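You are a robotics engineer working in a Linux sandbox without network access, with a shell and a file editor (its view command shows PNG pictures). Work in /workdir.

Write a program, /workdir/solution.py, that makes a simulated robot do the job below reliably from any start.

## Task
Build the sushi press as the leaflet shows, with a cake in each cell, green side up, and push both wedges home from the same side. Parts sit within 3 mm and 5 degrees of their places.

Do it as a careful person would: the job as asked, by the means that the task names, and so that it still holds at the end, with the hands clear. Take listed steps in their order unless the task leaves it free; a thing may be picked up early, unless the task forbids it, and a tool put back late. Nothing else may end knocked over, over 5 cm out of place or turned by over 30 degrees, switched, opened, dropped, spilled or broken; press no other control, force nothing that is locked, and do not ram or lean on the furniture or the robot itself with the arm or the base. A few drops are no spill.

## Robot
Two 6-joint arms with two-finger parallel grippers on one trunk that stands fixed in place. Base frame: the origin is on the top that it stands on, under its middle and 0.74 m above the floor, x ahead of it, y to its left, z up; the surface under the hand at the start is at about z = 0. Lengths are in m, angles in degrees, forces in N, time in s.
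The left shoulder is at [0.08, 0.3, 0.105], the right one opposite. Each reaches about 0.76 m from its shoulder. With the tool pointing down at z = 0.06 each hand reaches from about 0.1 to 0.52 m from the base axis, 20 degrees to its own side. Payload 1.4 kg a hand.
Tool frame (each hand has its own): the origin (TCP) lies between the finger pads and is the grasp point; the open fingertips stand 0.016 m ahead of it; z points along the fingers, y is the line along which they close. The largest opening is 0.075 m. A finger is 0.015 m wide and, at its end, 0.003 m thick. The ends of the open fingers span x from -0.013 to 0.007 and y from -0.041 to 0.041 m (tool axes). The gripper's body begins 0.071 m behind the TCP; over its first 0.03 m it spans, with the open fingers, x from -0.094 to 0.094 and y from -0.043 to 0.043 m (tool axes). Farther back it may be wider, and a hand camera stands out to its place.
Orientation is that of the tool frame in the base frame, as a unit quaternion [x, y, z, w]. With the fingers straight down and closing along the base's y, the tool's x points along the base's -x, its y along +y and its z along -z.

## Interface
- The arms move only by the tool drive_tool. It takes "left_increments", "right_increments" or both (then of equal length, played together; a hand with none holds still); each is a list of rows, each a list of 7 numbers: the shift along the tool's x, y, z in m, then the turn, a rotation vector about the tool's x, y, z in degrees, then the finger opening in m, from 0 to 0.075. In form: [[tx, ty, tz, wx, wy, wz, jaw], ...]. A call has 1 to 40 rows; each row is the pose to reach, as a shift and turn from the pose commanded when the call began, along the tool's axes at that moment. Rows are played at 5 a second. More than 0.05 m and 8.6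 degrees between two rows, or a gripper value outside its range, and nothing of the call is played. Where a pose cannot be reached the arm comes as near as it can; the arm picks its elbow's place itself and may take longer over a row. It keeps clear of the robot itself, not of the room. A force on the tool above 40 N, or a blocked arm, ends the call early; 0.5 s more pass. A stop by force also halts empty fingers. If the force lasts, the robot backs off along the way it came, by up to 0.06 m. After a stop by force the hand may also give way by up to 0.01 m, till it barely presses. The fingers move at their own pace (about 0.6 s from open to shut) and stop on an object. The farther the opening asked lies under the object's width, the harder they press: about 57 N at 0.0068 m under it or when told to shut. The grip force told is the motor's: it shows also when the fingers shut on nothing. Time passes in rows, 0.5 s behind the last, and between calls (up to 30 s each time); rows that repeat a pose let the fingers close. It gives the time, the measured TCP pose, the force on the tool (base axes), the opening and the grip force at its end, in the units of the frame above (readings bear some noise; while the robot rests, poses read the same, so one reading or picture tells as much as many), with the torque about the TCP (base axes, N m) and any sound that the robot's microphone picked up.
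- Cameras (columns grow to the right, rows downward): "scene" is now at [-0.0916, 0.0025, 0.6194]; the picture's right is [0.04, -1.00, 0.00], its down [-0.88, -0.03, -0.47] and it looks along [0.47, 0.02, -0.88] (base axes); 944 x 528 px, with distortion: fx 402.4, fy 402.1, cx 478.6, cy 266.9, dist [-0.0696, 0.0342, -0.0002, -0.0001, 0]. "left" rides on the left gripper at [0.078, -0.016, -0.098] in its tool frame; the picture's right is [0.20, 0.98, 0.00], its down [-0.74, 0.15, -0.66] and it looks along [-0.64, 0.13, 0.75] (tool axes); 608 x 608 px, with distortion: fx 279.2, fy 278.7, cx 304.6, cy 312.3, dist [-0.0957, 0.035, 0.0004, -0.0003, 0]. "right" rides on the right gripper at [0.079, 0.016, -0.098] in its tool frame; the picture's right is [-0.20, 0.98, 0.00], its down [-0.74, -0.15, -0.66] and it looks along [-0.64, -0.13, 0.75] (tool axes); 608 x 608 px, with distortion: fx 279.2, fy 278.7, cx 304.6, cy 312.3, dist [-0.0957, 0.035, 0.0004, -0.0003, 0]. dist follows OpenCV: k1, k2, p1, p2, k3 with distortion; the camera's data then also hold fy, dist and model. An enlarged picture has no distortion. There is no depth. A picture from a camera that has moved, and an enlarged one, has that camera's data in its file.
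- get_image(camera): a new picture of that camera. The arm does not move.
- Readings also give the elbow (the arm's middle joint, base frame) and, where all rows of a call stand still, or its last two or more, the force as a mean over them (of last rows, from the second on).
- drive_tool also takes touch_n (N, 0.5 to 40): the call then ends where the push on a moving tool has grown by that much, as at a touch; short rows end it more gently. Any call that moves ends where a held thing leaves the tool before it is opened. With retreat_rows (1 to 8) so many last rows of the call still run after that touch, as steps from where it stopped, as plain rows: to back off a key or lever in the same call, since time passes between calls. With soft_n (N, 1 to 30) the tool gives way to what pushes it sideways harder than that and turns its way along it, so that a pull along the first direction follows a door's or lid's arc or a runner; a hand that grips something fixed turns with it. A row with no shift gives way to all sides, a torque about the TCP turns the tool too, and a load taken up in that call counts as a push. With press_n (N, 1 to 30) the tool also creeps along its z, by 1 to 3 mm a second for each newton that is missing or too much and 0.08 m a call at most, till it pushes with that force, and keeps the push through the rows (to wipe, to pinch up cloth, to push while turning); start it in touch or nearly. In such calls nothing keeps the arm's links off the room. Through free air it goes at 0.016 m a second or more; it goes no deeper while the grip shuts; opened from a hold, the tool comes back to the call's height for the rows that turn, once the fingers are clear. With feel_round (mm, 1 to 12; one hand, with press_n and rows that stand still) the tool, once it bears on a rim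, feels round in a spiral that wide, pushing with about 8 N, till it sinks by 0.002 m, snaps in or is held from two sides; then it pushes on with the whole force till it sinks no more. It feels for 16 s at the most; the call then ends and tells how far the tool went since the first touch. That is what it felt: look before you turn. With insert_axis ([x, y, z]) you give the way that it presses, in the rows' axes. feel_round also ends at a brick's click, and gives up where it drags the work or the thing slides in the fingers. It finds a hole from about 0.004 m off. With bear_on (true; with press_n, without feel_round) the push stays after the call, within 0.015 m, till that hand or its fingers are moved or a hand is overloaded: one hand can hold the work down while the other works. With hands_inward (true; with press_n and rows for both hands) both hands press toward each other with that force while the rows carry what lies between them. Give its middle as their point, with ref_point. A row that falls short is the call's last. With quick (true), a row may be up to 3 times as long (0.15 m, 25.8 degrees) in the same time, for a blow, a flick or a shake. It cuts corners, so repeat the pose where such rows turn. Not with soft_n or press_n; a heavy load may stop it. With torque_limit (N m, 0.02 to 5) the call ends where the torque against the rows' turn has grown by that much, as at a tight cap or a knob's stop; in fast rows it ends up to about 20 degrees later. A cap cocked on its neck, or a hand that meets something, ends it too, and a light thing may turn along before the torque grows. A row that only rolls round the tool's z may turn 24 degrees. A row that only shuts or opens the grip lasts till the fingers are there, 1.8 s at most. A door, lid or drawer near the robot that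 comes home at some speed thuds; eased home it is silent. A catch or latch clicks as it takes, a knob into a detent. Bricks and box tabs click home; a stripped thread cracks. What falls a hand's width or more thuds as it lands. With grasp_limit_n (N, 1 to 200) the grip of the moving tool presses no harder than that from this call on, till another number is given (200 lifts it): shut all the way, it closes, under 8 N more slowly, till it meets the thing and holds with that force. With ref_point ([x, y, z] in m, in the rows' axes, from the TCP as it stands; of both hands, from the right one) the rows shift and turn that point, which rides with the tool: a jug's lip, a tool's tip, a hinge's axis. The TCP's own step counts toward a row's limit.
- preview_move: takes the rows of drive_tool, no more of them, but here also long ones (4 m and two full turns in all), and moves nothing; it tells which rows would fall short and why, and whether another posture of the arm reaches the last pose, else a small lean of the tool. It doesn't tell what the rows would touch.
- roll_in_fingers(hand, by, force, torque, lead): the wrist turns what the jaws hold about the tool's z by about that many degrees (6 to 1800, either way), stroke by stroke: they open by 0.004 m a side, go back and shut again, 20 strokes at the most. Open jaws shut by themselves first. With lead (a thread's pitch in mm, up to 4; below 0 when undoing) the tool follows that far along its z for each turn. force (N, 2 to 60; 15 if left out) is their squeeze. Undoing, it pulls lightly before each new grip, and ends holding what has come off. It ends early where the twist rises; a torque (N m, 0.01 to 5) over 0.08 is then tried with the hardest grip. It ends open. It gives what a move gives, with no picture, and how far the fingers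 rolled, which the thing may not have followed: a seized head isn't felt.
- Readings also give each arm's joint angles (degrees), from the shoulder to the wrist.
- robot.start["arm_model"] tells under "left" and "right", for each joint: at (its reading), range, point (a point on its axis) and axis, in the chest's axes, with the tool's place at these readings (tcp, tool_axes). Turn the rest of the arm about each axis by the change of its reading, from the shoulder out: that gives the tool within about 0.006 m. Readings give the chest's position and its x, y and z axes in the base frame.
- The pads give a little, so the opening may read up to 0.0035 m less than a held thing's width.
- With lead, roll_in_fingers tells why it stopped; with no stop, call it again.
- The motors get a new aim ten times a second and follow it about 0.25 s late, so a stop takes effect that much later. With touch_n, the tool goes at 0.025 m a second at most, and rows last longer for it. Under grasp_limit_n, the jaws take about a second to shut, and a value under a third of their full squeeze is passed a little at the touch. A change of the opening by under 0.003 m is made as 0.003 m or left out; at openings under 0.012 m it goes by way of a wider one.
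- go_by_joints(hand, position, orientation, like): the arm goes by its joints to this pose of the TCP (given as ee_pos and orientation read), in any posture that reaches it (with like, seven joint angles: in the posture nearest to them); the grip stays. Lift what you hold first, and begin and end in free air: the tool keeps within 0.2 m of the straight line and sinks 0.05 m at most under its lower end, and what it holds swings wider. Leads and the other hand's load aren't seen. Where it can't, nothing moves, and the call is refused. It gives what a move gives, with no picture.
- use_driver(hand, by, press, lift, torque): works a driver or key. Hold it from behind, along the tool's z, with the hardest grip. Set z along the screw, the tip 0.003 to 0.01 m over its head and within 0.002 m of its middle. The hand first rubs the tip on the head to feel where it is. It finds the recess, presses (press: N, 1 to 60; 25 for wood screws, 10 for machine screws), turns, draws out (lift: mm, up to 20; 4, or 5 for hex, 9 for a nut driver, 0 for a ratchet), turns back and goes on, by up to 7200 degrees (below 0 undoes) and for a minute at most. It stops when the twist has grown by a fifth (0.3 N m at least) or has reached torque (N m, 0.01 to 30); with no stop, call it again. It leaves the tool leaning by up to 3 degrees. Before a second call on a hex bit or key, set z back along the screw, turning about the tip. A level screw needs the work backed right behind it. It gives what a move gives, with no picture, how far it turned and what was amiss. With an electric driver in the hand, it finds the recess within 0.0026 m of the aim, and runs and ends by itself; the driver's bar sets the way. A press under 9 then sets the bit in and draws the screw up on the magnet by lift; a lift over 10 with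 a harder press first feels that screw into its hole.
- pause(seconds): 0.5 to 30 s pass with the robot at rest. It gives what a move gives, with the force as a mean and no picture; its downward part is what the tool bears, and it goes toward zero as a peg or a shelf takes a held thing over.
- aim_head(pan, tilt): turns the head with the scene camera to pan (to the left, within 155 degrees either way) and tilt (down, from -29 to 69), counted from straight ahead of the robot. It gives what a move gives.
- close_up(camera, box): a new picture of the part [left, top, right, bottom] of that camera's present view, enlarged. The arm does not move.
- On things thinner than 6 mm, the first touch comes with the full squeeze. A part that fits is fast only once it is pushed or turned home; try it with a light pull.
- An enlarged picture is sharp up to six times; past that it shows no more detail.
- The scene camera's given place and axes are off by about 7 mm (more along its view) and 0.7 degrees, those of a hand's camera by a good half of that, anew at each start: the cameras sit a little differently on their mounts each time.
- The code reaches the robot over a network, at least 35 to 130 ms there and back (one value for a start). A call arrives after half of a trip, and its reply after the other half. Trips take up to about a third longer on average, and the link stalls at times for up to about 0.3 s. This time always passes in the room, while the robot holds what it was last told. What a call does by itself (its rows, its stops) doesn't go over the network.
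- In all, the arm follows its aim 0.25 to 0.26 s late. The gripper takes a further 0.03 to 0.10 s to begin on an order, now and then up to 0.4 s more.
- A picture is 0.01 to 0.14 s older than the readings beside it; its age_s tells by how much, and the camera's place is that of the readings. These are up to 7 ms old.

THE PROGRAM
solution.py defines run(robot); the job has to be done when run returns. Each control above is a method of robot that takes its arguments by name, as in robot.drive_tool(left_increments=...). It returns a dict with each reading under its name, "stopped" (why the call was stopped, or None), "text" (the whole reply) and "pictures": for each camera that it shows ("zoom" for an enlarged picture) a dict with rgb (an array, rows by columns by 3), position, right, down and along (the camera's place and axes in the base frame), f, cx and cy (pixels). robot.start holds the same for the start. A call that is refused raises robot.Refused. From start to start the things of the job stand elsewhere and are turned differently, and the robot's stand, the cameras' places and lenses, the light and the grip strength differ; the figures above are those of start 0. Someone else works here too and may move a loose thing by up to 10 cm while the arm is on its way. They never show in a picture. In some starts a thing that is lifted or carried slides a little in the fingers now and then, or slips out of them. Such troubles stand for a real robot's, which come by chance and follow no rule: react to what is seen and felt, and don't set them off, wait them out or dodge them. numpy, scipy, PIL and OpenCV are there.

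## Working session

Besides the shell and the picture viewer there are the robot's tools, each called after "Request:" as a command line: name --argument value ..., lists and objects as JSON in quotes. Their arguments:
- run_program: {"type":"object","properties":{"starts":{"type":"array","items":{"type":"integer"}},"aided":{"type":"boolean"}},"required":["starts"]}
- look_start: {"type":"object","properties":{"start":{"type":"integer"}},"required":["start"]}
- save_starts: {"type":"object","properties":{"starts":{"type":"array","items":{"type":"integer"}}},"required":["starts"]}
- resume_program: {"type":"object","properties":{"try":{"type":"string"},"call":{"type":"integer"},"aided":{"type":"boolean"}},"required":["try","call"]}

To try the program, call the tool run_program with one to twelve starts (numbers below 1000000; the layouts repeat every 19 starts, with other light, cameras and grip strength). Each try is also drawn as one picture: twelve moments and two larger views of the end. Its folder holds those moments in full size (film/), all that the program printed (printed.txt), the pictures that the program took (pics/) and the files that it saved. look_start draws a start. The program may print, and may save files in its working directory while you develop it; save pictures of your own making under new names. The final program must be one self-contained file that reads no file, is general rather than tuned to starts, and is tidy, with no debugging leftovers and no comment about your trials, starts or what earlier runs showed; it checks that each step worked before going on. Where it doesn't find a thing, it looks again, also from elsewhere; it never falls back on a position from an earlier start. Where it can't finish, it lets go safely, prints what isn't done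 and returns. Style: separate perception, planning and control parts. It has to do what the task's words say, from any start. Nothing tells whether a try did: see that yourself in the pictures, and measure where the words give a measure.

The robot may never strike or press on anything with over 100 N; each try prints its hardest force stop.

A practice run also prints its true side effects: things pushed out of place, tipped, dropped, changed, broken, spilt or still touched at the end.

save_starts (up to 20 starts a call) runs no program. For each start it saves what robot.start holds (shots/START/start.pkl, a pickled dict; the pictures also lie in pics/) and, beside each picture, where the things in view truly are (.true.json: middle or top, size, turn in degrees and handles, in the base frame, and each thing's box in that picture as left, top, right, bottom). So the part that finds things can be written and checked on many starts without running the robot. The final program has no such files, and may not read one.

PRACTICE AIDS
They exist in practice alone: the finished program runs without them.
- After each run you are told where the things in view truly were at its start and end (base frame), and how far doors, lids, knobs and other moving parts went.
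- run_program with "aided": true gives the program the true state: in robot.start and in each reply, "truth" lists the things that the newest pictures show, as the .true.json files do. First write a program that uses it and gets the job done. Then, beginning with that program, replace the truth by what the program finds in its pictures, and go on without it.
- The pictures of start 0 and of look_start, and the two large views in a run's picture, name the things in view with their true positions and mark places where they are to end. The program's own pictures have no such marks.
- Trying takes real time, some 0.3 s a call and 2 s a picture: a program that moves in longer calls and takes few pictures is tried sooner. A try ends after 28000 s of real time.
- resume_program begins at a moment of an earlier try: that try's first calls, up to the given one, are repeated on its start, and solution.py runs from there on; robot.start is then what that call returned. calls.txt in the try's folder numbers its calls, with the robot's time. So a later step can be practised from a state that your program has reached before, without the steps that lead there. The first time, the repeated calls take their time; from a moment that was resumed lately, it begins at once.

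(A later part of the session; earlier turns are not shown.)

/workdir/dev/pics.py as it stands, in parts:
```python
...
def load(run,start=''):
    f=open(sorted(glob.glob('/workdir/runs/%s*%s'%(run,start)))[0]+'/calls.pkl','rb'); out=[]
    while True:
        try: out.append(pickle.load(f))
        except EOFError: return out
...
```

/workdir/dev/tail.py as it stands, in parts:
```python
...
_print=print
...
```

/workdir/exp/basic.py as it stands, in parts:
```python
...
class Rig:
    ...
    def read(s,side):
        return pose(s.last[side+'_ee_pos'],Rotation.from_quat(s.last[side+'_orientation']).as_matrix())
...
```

```bash
cd /workdir && cat src/52_grips.py src/60_arms.py src/34_world.py
```

```text
# ======================================================================================
# Planning: ways to hold each kind of part
# ======================================================================================
WIDEST = 75 * MM
PAD = pose((1.5 * MM, 0, 8 * MM))
OFF_PAD = inverse(PAD)
PAD_SPACING = 2.0
PAD_POINTS = MM * np.array([(x, 0, z) for z in np.arange(-9, 16, PAD_SPACING)
                            for x in np.arange(6, -18 + 0.875 * max(z, 0), -PAD_SPACING)])


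def cross_wall_pinches(thickness):
    return [(1, thickness, 0, [(x, 0, 30) for x in (0, -8, 8, -16, 16, -46, 46)] + [(x, 0, 7) for x in (0, -14, 14)]),
            (2, 38, 0.5, [(x, 0, 19) for x in (0, -17, 17, -44, 44)]),
            (0, 54.8, 2, [(0, 0, 6)])]


# Pairs of opposite faces: their axis, their distance, a price for using them, and points midway between them (mm).
PINCHES = {'long wall': [(1, 10, 0, [(x, 0, z) for x in (0, -56, 56) for z in (36, 8)]),
                         (2, 44, 1, [(x, 0, 22) for x in (0, -56, 56)]),
                         (0, 48.8, 1, [(x, 0, 38) for x in (0, -56, 56)]),
                         (0, 11.4, 1, [(x, 0, 38) for x in (-97.3, 97.3)])],
           'end wall': cross_wall_pinches(10),
           'divider': cross_wall_pinches(6),
           'cake': [(1, 50, 0, [(x, 0, z) for x in (0, -13, 13) for z in (23, 8)]),
                    (0, 45, 0, [(0, y, z) for y in (0, -15, 15) for z in (23, 8)]),
                    (2, 29.8, 1, [(0, 0, 14.9), (0, -15, 14.9), (0, 15, 14.9), (-18, 0, 14.9), (18, 0, 14.9)])],
           'lid': [(1, 15.8, 0, [(x, 0, 35) for x in (0, -25, 25, -50, 50)]),
                   (1, 29.6, 0.5, [(x, 0, 25) for x in (0, -40, 40, -72, 72)]),
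                   (1, 54.4, 1, [(x, 0, 9) for x in (0, -56, 56)]),
                   (2, 38, 1, [(x, 0, 19) for x in (0, -50, 50)]),
                   (0, 48.8, 1, [(0, y, 8) for y in (-20, 20)])],
           'bar': [(1, 30, 0, [(x, 0, 8) for x in (0, -20, 20, -40, 40, -65, 65, -90, 90)]),
                   (2, 14, 1, [(x, y, 7) for x in (0, -50, 50) for y in (-8, 8)])],
           'wedge': [(0, 13.8, 0, [(0, y, z) for y in (-19, -24) for z in (11, 15)]),
                     (2, 19.9, 0, [(0, -19, 9.95)]),
                     (0, 8, 1, [(0, 4, 7), (0, 18, 6)]),
                     (1, 60, 1, [(0, 0, 5)])]}


class Grip:
    """The tool's pose in a part's frame, and the part's width between the pads."""

    def __init__(self, kind, T, width):
        self.kind, self.T, self.width, self.gaps = kind, T, width, {}

    def own_gap(self, jaw, mount):
        """The gap between the opened hand and the part itself."""
        if jaw not in self.gaps:
            self.gaps[jaw] = PART_SPACES[self.kind].gap(hand_clouds(self.T, jaw, mount))
        return self.gaps[jaw]


class Pinch(Grip):
    """A planned grip on a pair of faces, with a price for how poorly it holds.

    The hand may come askew (lean and twist, about its x and z); the part then turns as the pads close, into `square`.
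    """

    def __init__(self, kind, faces, square, askew=(0.0, 0.0)):
        axis, width, price = faces[:3]
        super().__init__(kind, square @ PAD @ turn(X, askew[0]) @ turn(Z, askew[1]) @ OFF_PAD if any(askew) else square, width * MM)
        self.faces, self.square, self.askew = faces, square, np.array(askew)
        self.attitude = tuple(np.round(square[:3, 1:3].ravel(), 2))
        shape, points = SHAPES[kind], apply(self.T, PAD_POINTS)
        closing = self.T[:3, 1] / self.T[axis, 1]
        points = points + np.outer(square[axis, 3] - points[:, axis], closing)
        inset = (width / 2 - 1.2) * MM * closing
        held = points[(shape.material_at(points + inset) >= 0) & (shape.material_at(points - inset) >= 0)]
        area, self.cost = len(held) * PAD_SPACING ** 2, math.inf
        if area >= 24 and np.abs(askew).max() < 38 * DEG:
            lever = np.linalg.norm(held.mean(0) - shape.face_points.mean(0))
            self.cost = (price + max(110 / area, 0.5) + (lever / (45 * MM)) ** 2
                         + (askew[0] / (20 * DEG)) ** 2 + (askew[1] * shape.radius / (15 * MM)) ** 2)

    def varied(self, rng, scale):
        x, z, spin, lean, twist = rng.normal(size=5) * scale * (5 * MM, 2 * MM, 7 * DEG, 10 * DEG, 12 * DEG)
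        return Pinch(self.kind, self.faces, self.square @ PAD @ shift(x, 0, z) @ turn(Y, spin) @ OFF_PAD, self.askew + (lean, twist))


@functools.cache
def grips_of(kind):
    """The square grips of a kind of part in which the pads cover enough of it, and their poses as one array."""
    grips = []
    for faces in PINCHES[kind]:
        y, u, v = np.roll(np.eye(3), -faces[0], 0)
        for anchor, angle, depth in itertools.product(faces[3], np.arange(0, 360, 15) * DEG, (-8, -5, -2, 1, 4)):
            z = math.cos(angle) * u + math.sin(angle) * v
            grips += [Pinch(kind, faces, frame((np.array(anchor) + depth * z) * MM, z, closing) @ OFF_PAD) for closing in (y, -y)]
    grips = [grip for grip in grips if grip.cost < math.inf]
    return grips, np.array([grip.T for grip in grips])


PART_SPACES = {kind: Space([Node(np.eye(4), SHAPES[kind])]) for kind in PINCHES}
PART_CLOUDS = {kind: Cloud(skin(SHAPES[kind].solids, 6 * MM)) for kind in PINCHES}


# ======================================================================================
# Control: the arms
# ======================================================================================
ROW_SHIFT, ROW_TURN, LEG_ROWS = 40 * MM, 8 * DEG, 18
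LIGHT_TOUCH, FIRM_TOUCH, SURE_TOUCH = 5.0, 8.0, 12.0


class Trouble(Exception):
    """A step did not work."""


class Rig:
    """The robot and its latest readings."""

    def __init__(self, robot):
        self.robot, self.readings = robot, dict(robot.start)

    def call(self, control, **arguments):
        try:
            reply = getattr(self.robot, control)(**arguments)
        except self.robot.Refused as refusal:
            raise Trouble(f'{control} was refused: {refusal}') from None
        self.readings.update(reply)
        return reply


def least_width(kind, width):
    """The least opening that the fingers read while they hold a part that wide."""
    return width - (13 * MM if kind == 'cake' else max(3.5 * MM, 0.12 * width))


def legs(side, path):
    """Cuts a path of joint angles at its corners into legs of tool poses, each of which sets off and ends gently."""
    qs = [path[0]]
    for a, b in zip(path, path[1:]):
        count = math.ceil(travel(a, b) / (10 * MM) - 1e-6)
        qs += [a + (b - a) * (i + 1) / count for i in range(count)]
    poses, steps = [tool_pose(side, q) for q in qs], np.diff(qs, axis=0)
    rows = np.cumsum([0] + [max(*np.divide(distance(A, B), (ROW_SHIFT, ROW_TURN)), np.abs(step).max() / ROW_TURN)
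                            for A, B, step in zip(poses, poses[1:], steps)])
    corners = [i + 1 for i, (u, v) in enumerate(zip(steps, steps[1:])) if unit(u) @ unit(v) < math.cos(25 * DEG)]
    ends = rows[[0] + corners + [-1]]
    for begin, end in zip(ends, ends[1:]):
        cuts = np.linspace(begin, end, math.ceil((end - begin) / LEG_ROWS) + 1)
        for first, last in zip(cuts, cuts[1:]):
            shares = np.linspace(0, 1, math.ceil(1.5 * (last - first)) + 3)[1:]
            stations = first + (last - first) * shares ** 2 * (3 - 2 * shares)
            yield [tool_pose(side, q) for q in np.transpose([np.interp(stations, rows, joint) for joint in np.transpose(qs)])]


class Arm:
    """One arm: where it reads that it is, where it truly is, what it holds, and its moves."""

    def __init__(self, rig, side):
        self.rig, self.side, self.jaw = rig, side, WIDEST
        self.calibration = Calibration(side, inverse(self._told_tool()) @ told_pose(rig.robot.start['pictures'][side]))
        self.camera, self.calibrated = Node(np.eye(4)), False
        self.held, self.held_width, self.held_at = None, 0.0, None
        self.update(self._told_tool())
        self.command, self.free_moves = self.reading, 0

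    def _told_tool(self):
        readings = self.rig.readings
        return pose(readings[f'{self.side}_ee_pos'], Rotation.from_quat(readings[f'{self.side}_orientation']).as_matrix())

    def update(self, reading):
        self.reading, self.q = reading, joint_angles(self.side, reading)
        self.camera.T = self.calibration.tool(self.q) @ self.calibration.mount()

    def tool(self):
        return self.camera.T @ inverse(self.calibration.mount())

    def width(self):
        return self.rig.readings[f'{self.side}_gripper_width']

    def grip(self):
        return Grip(self.held.kind, inverse(self.held.T) @ self.tool(), self.held_width)

    def nodes(self):
        return arm_nodes(self.calibration, self.q, self.width())

    def mover(self, space):
        load = self.held and (inverse(self.tool()) @ self.held.T, PART_CLOUDS[self.held.kind])
        return Mover(self.calibration, space, max(self.jaw, self.width()), load)

    def drive(self, poses, **options):
        """Plays tool poses as the arm would read them; gives the reason if it was stopped.

        Rows count from the pose last commanded, which is never told: the readings scatter round it, so it is averaged.
        """
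        twists = [to_twist(inverse(self.command) @ T) for T in poses]
        rows = [[*map(float, v[:3]), *map(float, v[3:] / DEG), float(self.jaw)] for v in twists]
        stopped = self.rig.call('drive_tool', **{f'{self.side}_increments': rows}, **options)['stopped']
        self.update(self._told_tool())
        if stopped or distance(poses[-1], self.reading)[0] > 6 * MM:
            self.command, self.free_moves = self.reading, 0
        elif np.abs(twists).max() > 1e-4:
            self.free_moves += 1
            self.command = blend(poses[-1], self.reading, max(0.12, 1 / (self.free_moves + 1)))
        if self.has_lost_hold():
            raise Trouble(f'the {self.held.kind} has slipped from the fingers')
        return stopped

    def follow(self, path):
        for leg in legs(self.side, path):
            stopped = self.drive(leg)
            if stopped:
                raise Trouble(f'the {self.side} arm was stopped: {stopped}')

    def slide(self, T, **options):
        """Moves the tool straight to a true pose; gives the reason if it was stopped."""
        q = self.calibration.joints(T)
        if joint_margin(q) < -1.5 * DEG:
            raise Trouble(f'a pose is beyond the reach of the {self.side} arm')
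        goal = tool_pose(self.side, q)
        length, angle = distance(self.command, goal)
        return self.drive(line(self.command, goal, max(8 * MM, length / 38), max(3 * DEG, angle / 38)) + [goal], **options)

    def feel_to(self, T, force):
        """Slides toward a pose till it is there or something is in the way; gives the distance left.

        The joints' friction can feel like a touch, so after each stop it goes on more firmly.
        """
        left = distance(self.tool(), T)[0]
        for _ in range(8):
            stopped, before = self.slide(T, touch_n=force), left
            left = distance(self.tool(), T)[0]
            if not stopped or left < 1 * MM or (before - left < 1 * MM and force >= SURE_TOUCH):
                break
            force = min(1.6 * force, 1.4 * SURE_TOUCH)
        return left

    def set_jaw(self, jaw, **options):
        self.jaw = jaw
        for _ in range(5):
            before = self.width()
            self.drive([self.command], **options)
            if abs(self.width() - jaw) < 1 * MM or abs(self.width() - before) < 0.4 * MM:
                break

    def take_hold(self, body, grip):
        """Notes that a body sits in the fingers. Their pads have centred it and turned it square to them."""
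        pads, planned = inverse(body.T) @ self.tool() @ PAD, grip.square @ PAD
        closing = planned[:3, 1]
        squared = frame(pads[:3, 3] + closing * (closing @ (planned - pads)[:3, 3]),
                        pads[:3, 2] - closing * (closing @ pads[:3, 2]), closing)
        body.T = self.tool() @ PAD @ inverse(squared)
        body.ride_on(self.camera)
        self.held, self.held_width, self.held_at = body, grip.width, body.local

    def has_lost_hold(self):
        return self.held is not None and self.width() < least_width(self.held.kind, self.held_width)

    def part_with(self):
        """Notes that the held body no longer rides in the fingers; gives it."""
        body, self.held = self.held, None
        body.ride_on(None)
        body.shape = SHAPES[body.kind]
        return body

    def let_go(self, jaw):
        self.part_with()
        self.set_jaw(jaw)


# ======================================================================================
# Perception: what is known of the table
# ======================================================================================
PLAY = {'cake': ((5, 5.5, 4), 9), 'lid': ((2.5, 2.5, 3), 4), 'bar': ((3, 3, 3), 4), 'wedge': ((1.5, 0.8, 1.5), 3.8)}
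# The wedges go 1.75 mm deeper than the leaflet draws them, so that their heavy heads cannot tip them over the bar's edge.
WEDGE_Y = -6 + 1.75


class Slot:
    """A part's place in the base's frame, as the leaflet shows it.

    Counted in mm from there along `way`, the part is well outside at `clear` and meets its neighbours at `entry`.
    Where the fingers have no room, it may be let go short of its place by one of `drops`.
    """

    def __init__(self, name, kind, position, across, clear, entry, drops=(0,), way=Z):
        self.name, self.kind, self.way, self.body, self.visit = name, kind, way, None, None
        self.local = pose(np.array(position) * MM) @ turn(Z, 90 * DEG * across)
        self.clear, self.entry, self.drops = clear * MM, entry * MM, np.array(drops) * MM

    def poses(self, base, out=0.0):
        """The equivalent poses of the part, that far out of its place."""
        return [base.T @ moved(self.local, out * self.way) @ flip for flip in symmetries(self.kind)]

    def pose_for(self, base, body):
        return min(self.poses(base), key=lambda T: distance(T, body.T)[1])

    def offset(self, base, body):
        """How the body lies against its place: the shift of its middle in the base's frame, and its turn."""
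        T = self.pose_for(base, body)
        return (body.middle() - apply(T, body.shape.centre)) @ base.T[:3, :3], distance(T, body.T)[1]

    def holds(self, base, body, plays=PLAY):
        """Whether the body shows in its place, within the play that the press leaves it."""
        offset, angle = self.offset(base, body)
        shifts, degrees = plays.get(self.kind, ((2, 2, 2), 4))
        return body.kind == self.kind and (np.abs(offset) < np.multiply(shifts, MM)).all() and angle < degrees * DEG

    def has_taken(self, base, body):
        """The same, but a wedge need only be in its post."""
        return self.holds(base, body, {**PLAY, 'wedge': ((4, 20, 5), 14)})


def leaflet_slots():
    sides = (('left', -1), ('right', 1))
    return ([Slot(f'{name} long wall', 'long wall', (0, s * GROOVE_Y, SLAB_TOP), False, 18, 6)
             for name, s in (('far', 1), ('near', -1))]
            + [Slot(f'{name} {kind}', kind, (s * x, 0, FLOOR_TOP), True, 46, 19.4, (0, 4, 8, 12))
               for kind, x in (('end wall', END_WALL_X), ('divider', DIVIDER_X)) for name, s in sides]
            + [Slot(f'{name} cake', 'cake', (s * CELL_PITCH, 0, FLOOR_TOP), False, 46, 38, (22, 25, 28, 31))
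               for name, s in (('middle', 0),) + sides]
            + [Slot('lid', 'lid', (0, 0, 58), False, 17, 8), Slot('bar', 'bar', (0, 0, 96), False, 54, 46)]
            + [Slot(f'{name} wedge', 'wedge', (s * POST_X, WEDGE_Y, 109.8), False, 46, 34, (3.5,), unit((0, -1, 0.06)))
               for name, s in sides])


FLOOR = Shape([block(both(2000), both(2000), (-500, 0))])
# Round the press's own part of the table nothing is looked at: the arms keep off the wall and high above the sides.
WORK_ZONE = np.array([(-0.40, 0.34), (-0.62, 0.62)])
SURROUNDINGS = Shape([block((370, 900), both(1500), (0, 900))]
                     + [block(xs, (s * 625, s * 1500), (0, top)) for s in (-1, 1) for xs, top in (((-900, 400), 110), ((20, 400), 300))])


class World:
    """The things found so far. Parts in the press ride on its base, and a held part rides on the hand's camera."""

    def __init__(self):
        self.bodies, self.slots, self.home, self.lost_at = [], leaflet_slots(), None, None

    def of_kind(self, *kinds):
        return [body for body in self.bodies if body.kind in kinds]

    @property
    def base(self):
        return self.of_kind('base')[0]

    def press(self):
        return [self.base] + [slot.body for slot in self.slots if slot.body]

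    def loose(self):
        return [body for body in self.bodies if body.kind in RESTS and body.carrier is None]

    def missing(self, kinds):
        return {kind: COUNTS[kind] - len(self.of_kind(kind)) for kind in kinds if len(self.of_kind(kind)) < COUNTS[kind]}

    def forget(self, body):
        self.bodies.remove(body)
        self.lost_at = body.middle()

    def on_press(self, body):
        """Whether a loose part lies on the press or in it."""
        points = apply(inverse(self.base.T) @ body.T, body.shape.face_points)
        return ((np.abs(points[:, :2]) < self.base.shape.high[:2]).all(1) & (points[:, 2] > SLAB_TOP * MM)).mean() > 0.3

    def zone(self):
        return WORK_ZONE + self.home[:2, None]

    def ground(self, without=None):
        return Ground(b for b in self.of_kind(*BOARDS) + self.press() if b is not without)

    def unfinished(self):
        return [slot for slot in self.slots if not (slot.body and slot.holds(self.base, slot.body))]

    def seat(self, slot, body):
        body.ride_on(self.base)
        body.T, slot.body = slot.pose_for(self.base, body), body

    def obstacles(self, without=None):
        nodes = [Node(np.eye(4), FLOOR), Node(np.eye(4), ROBOT_STAND)]
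        if self.home is not None:
            nodes.append(Node(pose(self.home), SURROUNDINGS))
        for board in self.of_kind('mould board'):
            nodes.append(Node(max((board.T @ turn(Z, k * 90 * DEG) for k in range(4)), key=lambda T: T[0, 0]), RACKS))
        return nodes + [Node(body.T, LEAFLET_STAND) if body.kind == 'leaflet' else body
                        for body in self.bodies if body is not without]
```

```bash
cd /workdir && cat src/54_routes.py && cat dev/cg.py && python3 dev/cg.py 019 020 021 026 027
```

```text
# ======================================================================================
# Planning: the route of a part into its slot
# ======================================================================================
PARKED = {side: np.array([115 * s, 5, 5, 75, 0, 0]) * DEG for side, s in zip(SIDES, (1, -1))}
TIGHTEST, STEEPEST, FIRST_LIFT, RELAY_PRICE = 0.8 * MM, 62 * DEG, 15 * MM, 4.0
TAKING_CLEARANCES = (1.3, 2.5, 4, 6, 9, 13)
HAND_CORNERS = np.vstack([FINGERS[1].corners, FINGERS[-1].corners, PALM.corners, [(0.1, 0, -0.1)]])


def arm_nodes(calibration, q, jaw):
    links = calibration.links(q)
    return [Node(links[k], shape) for k, shape in LINKS.items()] + hand_nodes(links[-1], jaw, calibration.mount())


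def tightness(gap):
    return 3 * max(0.0, 1 - gap / (6 * MM)) ** 2 if gap >= TIGHTEST else math.inf


def hand_bottom(T):
    return (T[..., 2, :3] @ HAND_CORNERS.T).min(-1) + T[..., 2, 3]


def strain(calibration, poses, *shifts):
    """A price for tool poses, and the same shifted, by their lean and how near they bring the joints to their ends."""
    lean = np.arccos(np.clip(-poses[:, 2, 2], -1, 1))
    price, upright = np.full(len(poses), np.inf), lean < STEEPEST
    margin = np.min([joint_margin(calibration.rough_joints(pose(offset) @ poses[upright]))
                     for offset in (np.zeros(3),) + shifts], axis=0)
    price[upright] = np.where(margin > 2.5 * DEG, np.maximum(10 * DEG - margin, 0) / (4 * DEG), np.inf)
    return price + (lean / (50 * DEG)) ** 2


def finite_order(prices):
    order = np.argsort(prices, kind='stable')
    return order[np.isfinite(prices[order])]


class Visit:
    """A stop of a hand at a part: the part's pose, the jaws' opening, and the shift that takes the open hand clear."""

    def __init__(self, side, grip, part, jaw, away, cost):
        self.side, self.grip, self.part, self.jaw, self.away, self.cost = side, grip, part, jaw, away, cost
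        self.T, self.drop = part @ grip.T, None


class Router:
    """Chooses the arm and the grip that bring one part into a slot, if need be by way of a rest on the table."""

    def __init__(self, world, calibrations, body, slot):
        self.world, self.calibrations, self.body, self.slot = world, calibrations, body, slot
        self.grips, self.grip_poses = grips_of(body.kind)
        self.grip_costs = np.array([grip.cost for grip in self.grips])
        for T in body.failed_grips:
            self.grip_costs += 3 * np.exp(-np.linalg.norm((self.grip_poses - T) @ PAD[:, 3], axis=1) / (12 * MM))
        self.spaces = {side: Space(world.obstacles(without=body) + arm_nodes(calibrations[other], PARKED[other], WIDEST))
                       for side, other in (SIDES, SIDES[::-1])}
        self.way = world.base.T[:3, :3] @ slot.way
        self.seat_strains = {side: np.min([strain(calibrations[side], T @ self.grip_poses, (slot.clear - slot.drops[0]) * self.way)
                                           for T in slot.poses(world.base, slot.drops[0])], axis=0) for side in SIDES}
        self.seats, self.onwards = {}, {}

    def visit(self, side, grip, part, clearances, care=0.4):
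        """The best way for the open hand to and from a part; None if there is none. Care weighs the gap to the part."""
        calibration, T, options = self.calibrations[side], part @ grip.T, []
        q = calibration.rough_joints(T)
        for clearance in clearances:
            jaw = min(grip.width + 2 * clearance * MM, WIDEST)
            own = grip.own_gap(jaw, calibration.mount())
            if own < TIGHTEST:
                continue
            mover = Mover(calibration, self.spaces[side], jaw)
            gap = mover.gap(q)
            if gap < TIGHTEST:
                break
            options.append((care * tightness(own) + tightness(gap) - 0.01 * clearance, care * tightness(own), gap, mover))
            if own > 8 * MM:
                break
        if not options:
            return None
        _, price, gap, mover = min(options, key=lambda option: option[0])
        height = max(apply(part, self.body.shape.corners)[:, 2].max() - hand_bottom(T) + 12 * MM, 25 * MM)
        best = None
        for away in (height * Z, min(height / -T[2, 2], 70 * MM) * -T[:3, 2]):
            least = min([gap] + [mover.gap(calibration.rough_joints(moved(T, share * away))) for share in (1, 0.6, 0.3)])
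            if price + tightness(least) < (best.cost - 0.2 if best else math.inf):
                best = Visit(side, grip, part, mover.jaw, away, price + tightness(least))
            if least > gap - 0.5 * MM:
                break
        return best

    def take(self, side, grip, part):
        return self.visit(side, grip, part, TAKING_CLEARANCES, 1.0)

    def seat(self, side, grip):
        """The best way to let the part go in its slot, priced with the arm's strain; None if there is none."""
        if (side, grip) not in self.seats:
            calibration, slot, best = self.calibrations[side], self.slot, None
            shut = Mover(calibration, self.spaces[side], grip.width)
            for drop in slot.drops:
                for part in slot.poses(self.world.base, drop):
                    T, out = part @ grip.T, (slot.clear - drop) * self.way
                    price = strain(calibration, T[None], out)[0] + (drop - slot.drops[0]) / (5 * MM)
                    visit = price < (best.cost if best else math.inf) and self.visit(side, grip, part, (1.8, 3, 5))
                    if visit:
                        coming = min(shut.gap(calibration.rough_joints(moved(T, share * out))) for share in (1, 0.5))
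                        visit.cost, visit.drop = visit.cost + price + tightness(coming + 1 * MM), drop
                        best = visit if visit.cost < (best.cost if best else math.inf) else best
            self.seats[side, grip] = best
        return self.seats[side, grip]

    def take_strains(self, side, part):
        poses = part @ self.grip_poses
        above = hand_bottom(poses) > apply(part, self.body.shape.corners)[:, 2].min()
        return np.where(above, strain(self.calibrations[side], poses, FIRST_LIFT * Z) + self.grip_costs, np.inf)

    def direct(self, part, patience=60):
        """The price and the first visit of the best route with no rest between."""
        rough = np.array([self.take_strains(side, part) for side in SIDES])
        total = rough + [self.seat_strains[side] for side in SIDES]
        best, chosen = math.inf, None
        for k, i in zip(*np.unravel_index(finite_order(total.ravel()), total.shape)):
            if total[k, i] > best - 0.5 or patience < 0:
                break
            patience -= 1 if chosen else 0.1
            take = self.take(SIDES[k], self.grips[i], part)
            seat = take and total[k, i] + take.cost < best and self.seat(SIDES[k], self.grips[i])
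            if seat and rough[k, i] + take.cost + seat.cost < best:
                best, chosen = rough[k, i] + take.cost + seat.cost, take
        return best, chosen

    def _room(self, points):
        """How far points are from everything on the table."""
        cell, corner = 5 * MM, self.world.zone()[:, 0]
        free = np.zeros(np.ceil(np.ptp(self.world.zone(), axis=1) / cell).astype(int), np.uint8)
        free[1:-1, 1:-1] = 1
        feet = [Node(pose(foot), LINKS[0]) for foot in ARM_FOOT.values()]
        for node in self.world.obstacles(without=self.body)[1:] + feet:
            for solid in node.shape.solids:
                outline = np.round((apply(node.T, solid.corners)[:, :2] - corner) / cell).astype(np.int32)
                cv2.fillConvexPoly(free, cv2.convexHull(np.ascontiguousarray(outline[:, ::-1])), 0)
        cells = np.clip(np.round((points[..., :2] - corner) / cell).astype(int), 0, np.array(free.shape) - 1)
        return cv2.distanceTransform(free, cv2.DIST_L2, 3)[cells[..., 0], cells[..., 1]] * cell

    def relays(self):
        """Poses in which the part could rest on the bare table, their prices, and a guess at the price from there on."""
        shape, (low, high) = self.body.shape, self.world.zone()[1]
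        spots = [(x, y, 0) for x in np.arange(0.09, 0.5, 0.035) for y in np.arange(low + 0.12, high - 0.1, 0.05)]
        places = np.array([pose(spot) @ turn(Z, yaw) for spot in spots for yaw in np.arange(0, 360, 30) * DEG])
        poses, prices, onwards = [], [], []
        for rest, turns in RESTS[self.body.kind]:
            T = lying(self.body.kind, rest)
            size = np.ptp(apply(T, shape.corners), axis=0)
            outline = apply(T, shape.face_points[:60]) @ np.swapaxes(places[:, :3, :3], 1, 2) + places[:, None, :3, 3]
            room = self._room(outline).min(1)
            here, room = places[room > 18 * MM] @ T, room[room > 18 * MM]
            onward = self._onward_guess(T, here)
            remote = np.linalg.norm(here[:, :2, 3] - (0.19, self.world.home[1] / 2), axis=1)
            stranded = 16 + 10 * turns + 15 * remote
            for flip in symmetries(self.body.kind):
                poses.append(here @ flip)
                prices.append(RELAY_PRICE + 0.25 * size[2] / size[:2].min() + 2 * np.maximum(1 - room / (45 * MM), 0) + 3 * remote)
                onwards.append(np.minimum(onward, stranded))
        poses, prices = np.concatenate(poses), np.concatenate(prices)
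        for T in self.body.rested:
            alike = np.abs((poses[:, :3, :3] * T[:3, :3]).sum(1)).min(1) > math.cos(40 * DEG)
            prices = prices + 8 * (alike & (np.linalg.norm(poses[:, :3, 3] - T[:3, 3], axis=1) < 0.08))
        return poses, prices, np.concatenate(onwards)

    def _onward_guess(self, rest, parts):
        """For parts that all lie as `rest` does: the price of the direct route, were nothing in the way of taking them."""
        held, guess = rest @ self.grip_poses, np.full(len(parts), np.inf)
        usable = (hand_bottom(held) > 1.5 * MM) & (-held[:, 2, 2] > math.cos(STEEPEST))
        for side in SIDES:
            served = set()
            for i in finite_order(np.where(usable, self.grip_costs + self.seat_strains[side], np.inf))[:150]:
                grip = self.grips[i]
                if grip.attitude not in served and self.seat(side, grip):
                    served.add(grip.attitude)
                    price = grip.cost + self.seat(side, grip).cost
                    guess = np.minimum(guess, price + strain(self.calibrations[side], parts @ grip.T, 30 * MM * Z))
        return guess

    def relay_guesses(self, side, grip):
        poses, prices, onwards = self.relays
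        usable = np.nonzero(poses[:, 2, :3] @ grip.T[:3, 2] < -math.cos(STEEPEST))[0]
        tools, guesses = poses[usable] @ grip.T, np.full(len(poses), np.inf)
        guesses[usable] = np.where(hand_bottom(tools) > TIGHTEST, strain(self.calibrations[side], tools, 30 * MM * Z), np.inf)
        return guesses + prices + onwards

    def relay(self, side, grip, patience=8):
        """The price from here on and the visit that sets the held part down best."""
        poses, _, onwards = self.relays
        guesses, best, chosen = self.relay_guesses(side, grip), math.inf, None
        for j in finite_order(guesses):
            if guesses[j] > best - 1.5 or patience < 0:
                break
            patience -= 1 if chosen else 0.2
            put = self.visit(side, grip, poses[j], (1.8, 3, 5, 8))
            if put:
                if j not in self.onwards:
                    self.onwards[j] = min(self.direct(poses[j], 10)[0], onwards[j] + 5)
                price = guesses[j] - onwards[j] + put.cost + self.onwards[j]
                if price < best:
                    best, chosen = price, put
        return best, chosen

    def by_relay(self):
        """The price and the first visit of the best route that has a rest between."""
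        options, best, chosen = [], math.inf, None
        for side in SIDES:
            rough, served = self.take_strains(side, self.body.T), {}
            for i in finite_order(rough)[:400]:
                grip = self.grips[i]
                known = served.get(grip.attitude, (math.inf,))[0]
                take = rough[i] < known - 0.5 and self.take(side, grip, self.body.T)
                if take and rough[i] + take.cost < known:
                    served[grip.attitude] = rough[i] + take.cost, take
            options += [(price + self.relay_guesses(side, take.grip).min(initial=math.inf), price, take)
                        for price, take in served.values()]
        for guess, price, take in sorted(options, key=lambda option: option[0])[:5]:
            if guess < best - 1.5:
                total = price + self.relay(take.side, take.grip)[0]
                best, chosen = (total, take) if total < best else (best, chosen)
        return best, chosen

    def improvise(self):
        """For a part that no listed grip takes well: varies the grips, skewing them too, till one has room."""
        rng, part, ranked = np.random.default_rng(0), self.body.T, []
        upright = [grip for grip in self.grips if (part @ grip.T)[2, 2] < -0.45]
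        for scale, count in ((1.7, 1500), (1, 250), (0.7, 200), (0.5, 200), (0.3, 150), (0.2, 150)):
            parents = [(side, grip) for _, side, grip in ranked[:12]] or list(itertools.product(SIDES, upright))
            for i in rng.integers(len(parents), size=count):
                side, grip = parents[i][0], parents[i][1].varied(rng, scale)
                ranked.append((self._shortfall(side, grip), side, grip))
            ranked.sort(key=lambda entry: entry[0])
        takes = [(price, self.take(side, grip, part)) for price, side, grip in ranked[:30] if price < math.inf]
        return min(((price + take.cost, take) for price, take in takes if take), key=lambda t: t[0], default=(0, None))[1]

    def _shortfall(self, side, grip):
        """The price of taking the part with a grip, which goes on rising where the hand would collide."""
        calibration, T = self.calibrations[side], self.body.T @ grip.T
        price = grip.cost + strain(calibration, T[None], 2 * FIRST_LIFT * Z)[0]
        for clearance in TAKING_CLEARANCES if price < math.inf else ():
            jaw = min(grip.width + 2 * clearance * MM, WIDEST)
            if grip.own_gap(jaw, calibration.mount()) > 2 * MM:
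                gap = Mover(calibration, self.spaces[side], jaw).gap(calibration.rough_joints(T))
                return price + 2 * tightness(max(gap, TIGHTEST)) + max(TIGHTEST - gap, 0) / (0.4 * MM)
        return math.inf

    def guess(self):
        """A quick guess at the price of the route."""
        return min([3 * RELAY_PRICE] + [(self.take_strains(side, self.body.T) + self.seat_strains[side]).min() for side in SIDES])

    def next_visit(self, side, grip):
        """Where the held part goes: into the slot or, if that is too hard with this grip, onto the table."""
        seat = self.seat(side, grip)
        if seat and seat.cost < 2.5 * RELAY_PRICE:
            return seat
        price, put = self.relay(side, grip)
        return seat if seat and seat.cost < price else put


def choose_part(world, calibrations, slot):
    """The router of the loose part that is best for the slot, and the visit that takes it; None if none can be taken."""
    bodies = [body for body in world.loose() if body.kind == slot.kind]
    bodies = [body for body in bodies if world.on_press(body)] or bodies
    slots = [slot] + [s for s in world.slots if s.kind == slot.kind and s is not slot and not s.body]
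    routers = [[Router(world, calibrations, body, s) for s in slots] for body in bodies]
    guesses = [[router.guess() for router in row] for row in routers]
    order = sorted(itertools.permutations(range(len(bodies))), key=lambda p: sum(guesses[i][k] for k, i in enumerate(p)))
    for router in dict.fromkeys(routers[p[0]][0] for p in order if p):
        price, visit = router.direct(router.body.T)
        if price > 2.5 * RELAY_PRICE:
            price, visit = min((price, visit), router.by_relay(), key=lambda route: route[0])
        if visit is None or visit.cost > 3.5:
            rival = router.improvise()
            visit = rival if rival and (visit is None or rival.cost < visit.cost - 1) else visit
        if visit:
            return router, visit
    return None



def wedge_squeeze(world, calibrations, slot, further=0.0):
    """The visit in which one finger bears on the back of a post while the other pushes the wedge to its depth, or further.

    The opening then sets the depth, which the arm alone could not do as finely. The hand stands a little
    short, so that the finger behind the post is sure to touch it.
    """
    base, visits = world.base.T, []
    home, away, space = base @ slot.local, 30 * MM * Z, Space(world.obstacles(without=slot.body))
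    for lean, price in ((12, 0), (9, 1), (16, 1)):
        along, closing = apply(turn(X, lean * DEG), np.array([-Z, Y]))
        tip = np.array([slot.local[0, 3], POST_HALF[1] * MM, POST_SHOULDER * MM]) + 8 * MM * along
        jaw = (tip[1] - slot.local[1, 3] - SHAPES['wedge'].low[1] - further) / closing[1]
        pads = tip - (jaw / 2 + 1.3 * MM) * closing - 8 * MM * along
        for side, sign, sway in itertools.product(SIDES, (1, -1), (0, 15, -15, 30, -30)):
            T = base @ frame(pads, along, sign * closing) @ shift(z=4 * MM) @ turn(Y, sway * DEG) @ shift(z=-4 * MM) @ OFF_PAD
            cost = price + abs(sway) / 10 + strain(calibrations[side], T[None], away)[0]
            if cost < math.inf:
                cost += tightness(Mover(calibrations[side], space, WIDEST).gap(calibrations[side].rough_joints(T)))
            visits.append(Visit(side, Grip('wedge', inverse(home) @ T, jaw), home, WIDEST, away, cost))
    return min(visits, key=lambda visit: visit.cost)
exec(open('/workdir/dev/off.py').read())
_log=open('/dev/null','w')
import re
for d in sorted(sum((glob.glob('/workdir/runs/%s*'%r) for r in sys.argv[1:]),[])):
    txt=open(d+'/dev.txt').read().split('\n'); sn=_snaps(d)
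    calls=load(d.split('/')[-1]); first=sn[0][0] if calls[0][2]['time_s']>0 else 0
    for i,l in enumerate(txt):
        if "shut {'grasp_limit_n': " in l and float(re.search(r"n': ([\d.]+)",l)[1])<7:
            n=int(re.search(r'#(\d+)',l)[1]); s=[x for x in sn if x[0]<=n and x[1]=='fit_loose'][-1]
            job,(arm,body),tr=_unsnap(s[2],None)
            p=[x for x in txt[:i] if 'PICK' in x][-1]; rep=calls[n-first][2]; arm.rig.readings.update(rep); arm.update(arm._told_tool())
            G=inverse(body.T)@arm.tool(); tip=apply(G,np.array([(7,0,16),(-4,0,16)])*MM)/MM
            nxt=[x for x in txt[i:] if '!!' in x or 'seated' in x][0]
            ws=[round(calls[k-first][2][arm.side+'_gripper_width']/MM,1) for k in range(n-1,n+2) if calls[k-first][0]=='drive_tool']
            _print(d[-10:],n,'tips x',tip[:,0].round(),'z',tip[:,2].round(),'ax',np.abs(G[:3,1]).argmax(),ws,'N',rep[arm.side+'_gripper_force'],nxt.split('#')[1][:52] if '!!' in nxt else 'ok')
020_start1 286 tips x [2. 1.] z [16. 19.] ax 0 [41.3, 41.3, 41.3] N 1.8 ok
020_start1 316 tips x [ -4. -15.] z [21. 24.] ax 1 [46.9, 46.9, 38.3] N 2.0 320 !! middle cake: the cake has slipped from the fi
020_start1 366 tips x [ -7. -17.] z [18. 21.] ax 1 [46.5, 46.5, 46.5] N 2.2 377 !! The middle cake stuck 22 mm short of its plac
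020_start1 435 tips x [10. 21.] z [18. 21.] ax 1 [43.9, 43.6, 43.6] N 2.7 446 !! The middle cake stuck 22 mm short of its plac
021_start1 286 tips x [2. 2.] z [14. 16.] ax 0 [41.3, 41.3, 41.3] N 0.8 ok
021_start1 309 tips x [-4.  7.] z [13. 16.] ax 1 [43.9, 43.9, 43.9] N 2.4 ok
021_start1 340 tips x [22. 11.] z [23. 23.] ax 1 [42.9, 42.9, 42.9] N 3.6 ok
026_start2 343 tips x [ 6. -5.] z [18. 18.] ax 1 [43.7, 43.7, 43.7] N 3.1 ok
026_start2 369 tips x [20.  9.] z [18. 18.] ax 1 [43.5, 43.5, 43.5] N 3.0 ok
026_start2 538 tips x [-13.  -2.] z [19. 19.] ax 1 [45.4, 45.4, 42.0] N 2.6 ok
027_start4 237 tips x [ 9. 19.] z [16. 19.] ax 1 [43.7, 43.7, 43.7] N 3.1 ok
027_start4 260 tips x [18.  7.] z [21. 24.] ax 1 [46.2, 46.2, 46.2] N 1.8 264 !! left cake: the cake has slipped from the fing
027_start4 285 tips x [18.  7.] z [20. 22.] ax 1 [45.2, 45.2, 45.2] N 2.2 ok
027_start4 312 tips x [ 2. -8.] z [21. 24.] ax 1 [46.6, 46.6, 38.1] N 1.4 316 !! right cake: the cake has slipped from the fin
027_start4 335 tips x [18.  7.] z [17. 17.] ax 1 [45.4, 45.4, 35.5] N 2.1 336 !! right cake: the cake has slipped from the fin
027_start4 359 tips x [ -8. -19.] z [18. 21.] ax 1 [42.3, 42.3, 42.3] N 4.3 ok
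027_start5 250 tips x [0. 0.] z [17. 20.] ax 0 [41.4, 41.4, 41.4] N 1.4 ok
027_start5 276 tips x [ -9. -20.] z [14. 16.] ax 1 [49.8, 49.8, 38.2] N 1.6 280 !! left cake: the cake did not come up with the 
027_start5 307 tips x [-4.  6.] z [18. 21.] ax 1 [46.3, 46.3, 46.3] N 1.4 ok
027_start5 333 tips x [19.  8.] z [18. 18.] ax 1 [44.0, 44.0, 44.0] N 2.6 ok
027_start6 269 tips x [-18.  -7.] z [20. 23.] ax 1 [43.5, 43.5, 43.5] N 3.0 ok
027_start6 309 tips x [-2.  9.] z [17. 19.] ax 1 [41.0, 41.0, 41.0] N 5.6 ok
027_start6 337 tips x [ 4. -7.] z [22. 24.] ax 1 [44.9, 44.9, 44.9] N 1.9 ok
```

```bash
cd /workdir && cat dev/off.py && cat > dev/cg2.py <<'E'
exec(open('/workdir/dev/off.py').read())
_log=open('/dev/null','w')
for spec in sys.argv[1:]:
    run,n=spec.split(':'); n=int(n)
    calls=load(run)
    _print(run)
    for k in range(n-4,n+6):
        name,args,rep=calls[k][:3]
        if name!='drive_tool': continue
        side='left' if 'left_increments' in args else 'right'
        rows=args[side+'_increments']
        _print('  ',k,'t %.1f'%rep['time_s'],'rows',len(rows),'jaw',round(rows[-1][6]*1000,1),'dz %.1f'%(rows[-1][2]*1000),{a:b for a,b in args.items() if 'incr' not in a},'w %.1f'%(rep[side+'_gripper_width']*1000),'N',rep[side+'_gripper_force'],rep['stopped'])
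E
python3 dev/cg2.py 027_start4:260 027_start4:312 027_start4:335 027_start5:276 027_start6:309 027_start6:269
```

```text
# offline access to the snapshots of a run with the present code
import sys,os,glob,pickle; sys.path.insert(0,'/workdir')
os.environ['REPLAY']='1'; os.makedirs('/tmp/off',exist_ok=True); os.system('rm -rf /tmp/off/ov'); os.chdir('/tmp/off')
for f in sorted(glob.glob('/workdir/src/*.py'))+['/workdir/dev/tail.py']: exec(compile(open(f).read(),f,'exec'))
from dev.pics import *; from dev.tile import tile
_SNAP[0]=False; _log=sys.stdout
class Fake:
    def __init__(s,calls): s.calls=calls
    def close_up(s,**kw):
        _n[0]+=1; c=s.calls[_n[0]-s.first]; assert c[0]=='close_up',c[0]
        return dict(c[2],pictures={'zoom':pic(c)})
    class Refused(Exception): pass
def states(run,tags,pick=lambda n:True,start=''):
    d=sorted(glob.glob('/workdir/runs/%s*%s'%(run,start)))[0]; calls=load(run,start); fake=Fake(calls); sn=_snaps(d)
    fake.first=sn[0][0] if calls[0][2]['time_s']>0 else 0
    for n,tag,data in sn:
        if tag in tags.split() and pick(n):
            job,extra,truth=_unsnap(data,fake); _job[0]=job; _truth[0]=truth; _n[0]=n-(tag in('fit_held','fit_press'))
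            yield n,tag,job,extra
def show(files,cols=4,scale=.62): cv2.imwrite('/workdir/dev/a.png',tile([cv2.imread(f) for f in files],cols,scale))
027_start4
   256 t 533.0 rows 2 jaw 68.0 dz -2.3 {} w 67.7 N 0.1 None
   257 t 534.6 rows 4 jaw 68.0 dz 20.4 {'touch_n': 5.0} w 67.7 N 0.1 None
   258 t 535.6 rows 2 jaw 68.0 dz 4.0 {'touch_n': 5.0} w 67.7 N 0.1 None
   259 t 537.6 rows 1 jaw 0.0 dz 0.0 {'grasp_limit_n': 2.0} w 46.2 N 1.9 None
   260 t 538.3 rows 1 jaw 0.0 dz 0.0 {'grasp_limit_n': 2.0} w 46.2 N 1.8 None
   261 t 539.5 rows 3 jaw 0.0 dz -14.3 {} w 46.2 N 1.6 None
   264 t 541.6 rows 5 jaw 0.0 dz -47.1 {} w 35.0 N 0.0 stopped in row 1 (right hand): the held thing left the tool; the commanded pose is now the measured one
   265 t 543.2 rows 5 jaw 0.0 dz -48.2 {} w 11.1 N 0.1 None
027_start4
   308 t 619.4 rows 2 jaw 68.0 dz -1.2 {} w 68.2 N 0.0 None
   309 t 621.0 rows 4 jaw 68.0 dz 20.2 {'touch_n': 5.0} w 68.2 N 0.1 None
   310 t 622.0 rows 2 jaw 68.0 dz 4.0 {'touch_n': 5.0} w 68.2 N 0.1 None
   311 t 624.0 rows 1 jaw 0.0 dz 0.0 {'grasp_limit_n': 2.0} w 46.6 N 1.5 None
   312 t 624.7 rows 1 jaw 0.0 dz 0.0 {'grasp_limit_n': 2.0} w 46.6 N 1.4 None
   313 t 626.4 rows 3 jaw 0.0 dz -14.8 {} w 38.1 N 0.0 stopped in row 3 (right hand): the held thing left the tool; the commanded pose is now the measured one
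   316 t 630.4 rows 6 jaw 0.0 dz -73.0 {} w 0.5 N 0.0 None
   317 t 631.8 rows 4 jaw 0.0 dz -29.2 {} w 0.5 N 0.1 None
027_start4
   331 t 651.9 rows 2 jaw 68.0 dz -0.6 {} w 68.0 N 0.0 None
   332 t 653.6 rows 4 jaw 68.0 dz 21.1 {'touch_n': 5.0} w 68.0 N 0.1 None
   333 t 654.6 rows 2 jaw 68.0 dz 4.1 {'touch_n': 5.0} w 68.0 N 0.0 None
   334 t 656.6 rows 1 jaw 0.0 dz 0.0 {'grasp_limit_n': 2.0} w 45.4 N 2.2 None
   335 t 657.4 rows 1 jaw 0.0 dz 0.0 {'grasp_limit_n': 2.0} w 45.4 N 2.1 None
   336 t 659.0 rows 3 jaw 0.0 dz -14.7 {} w 35.5 N 0.0 stopped in row 3 (right hand): the held thing left the tool; the commanded pose is now the measured one
   337 t 660.6 rows 5 jaw 0.0 dz -50.0 {} w 11.6 N 0.1 None
   338 t 661.8 rows 1 jaw 75.0 dz 0.0 {} w 75.0 N 0.1 None
   340 t 666.0 rows 14 jaw 75.0 dz -49.4 {} w 75.0 N 0.1 None
027_start5
   272 t 508.1 rows 2 jaw 68.0 dz 5.0 {} w 68.5 N 0.0 None
   273 t 509.8 rows 4 jaw 68.0 dz 20.1 {'touch_n': 5.0} w 68.5 N 0.1 None
   274 t 510.8 rows 2 jaw 68.0 dz 3.9 {'touch_n': 5.0} w 68.5 N 0.0 None
   275 t 512.9 rows 1 jaw 0.0 dz 0.0 {'grasp_limit_n': 2.0} w 49.8 N 1.9 None
   276 t 513.7 rows 1 jaw 0.0 dz 0.0 {'grasp_limit_n': 2.0} w 49.8 N 1.6 None
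   277 t 514.9 rows 3 jaw 0.0 dz -14.0 {} w 38.2 N 0.3 stopped in row 3 (right hand): the held thing left the tool; the commanded pose is now the measured one
   279 t 517.0 rows 1 jaw 68.0 dz 0.0 {} w 67.8 N 0.0 None
   280 t 518.6 rows 5 jaw 68.0 dz -24.0 {} w 67.8 N 0.1 None
   281 t 524.3 rows 25 jaw 68.0 dz -99.1 {} w 67.8 N 0.1 None
027_start6
   305 t 656.4 rows 4 jaw 68.0 dz 21.3 {'touch_n': 5.0} w 68.0 N 0.0 None
   306 t 657.5 rows 2 jaw 68.0 dz 3.9 {'touch_n': 5.0} w 68.0 N 0.0 None
   307 t 659.5 rows 1 jaw 0.0 dz 0.0 {'grasp_limit_n': 2.0} w 46.6 N 1.4 None
   308 t 660.8 rows 1 jaw 0.0 dz 0.0 {'grasp_limit_n': 2.0} w 41.0 N 5.2 None
   309 t 661.6 rows 1 jaw 0.0 dz 0.0 {'grasp_limit_n': 2.0} w 41.0 N 5.6 None
   310 t 662.9 rows 3 jaw 0.0 dz -14.0 {} w 41.0 N 5.9 None
   313 t 665.8 rows 5 jaw 0.0 dz -46.9 {} w 41.0 N 5.7 None
   314 t 669.0 rows 13 jaw 0.0 dz -91.4 {} w 41.0 N 5.7 None
027_start6
   265 t 580.6 rows 4 jaw 68.0 dz 20.4 {'touch_n': 5.0} w 67.6 N 0.0 None
   266 t 581.6 rows 2 jaw 68.0 dz 4.1 {'touch_n': 5.0} w 67.6 N 0.0 None
   267 t 583.8 rows 1 jaw 0.0 dz 0.0 {'grasp_limit_n': 2.0} w 44.7 N 7.8 None
   268 t 584.7 rows 1 jaw 0.0 dz 0.0 {'grasp_limit_n': 2.0} w 43.5 N 3.4 None
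   269 t 585.5 rows 1 jaw 0.0 dz 0.0 {'grasp_limit_n': 2.0} w 43.5 N 3.0 None
   270 t 586.7 rows 3 jaw 0.0 dz -14.7 {} w 43.5 N 2.8 None
   273 t 589.9 rows 5 jaw 0.0 dz -48.0 {} w 43.5 N 2.7 None
   274 t 594.6 rows 20 jaw 0.0 dz -35.0 {} w 43.5 N 3.3 None
```

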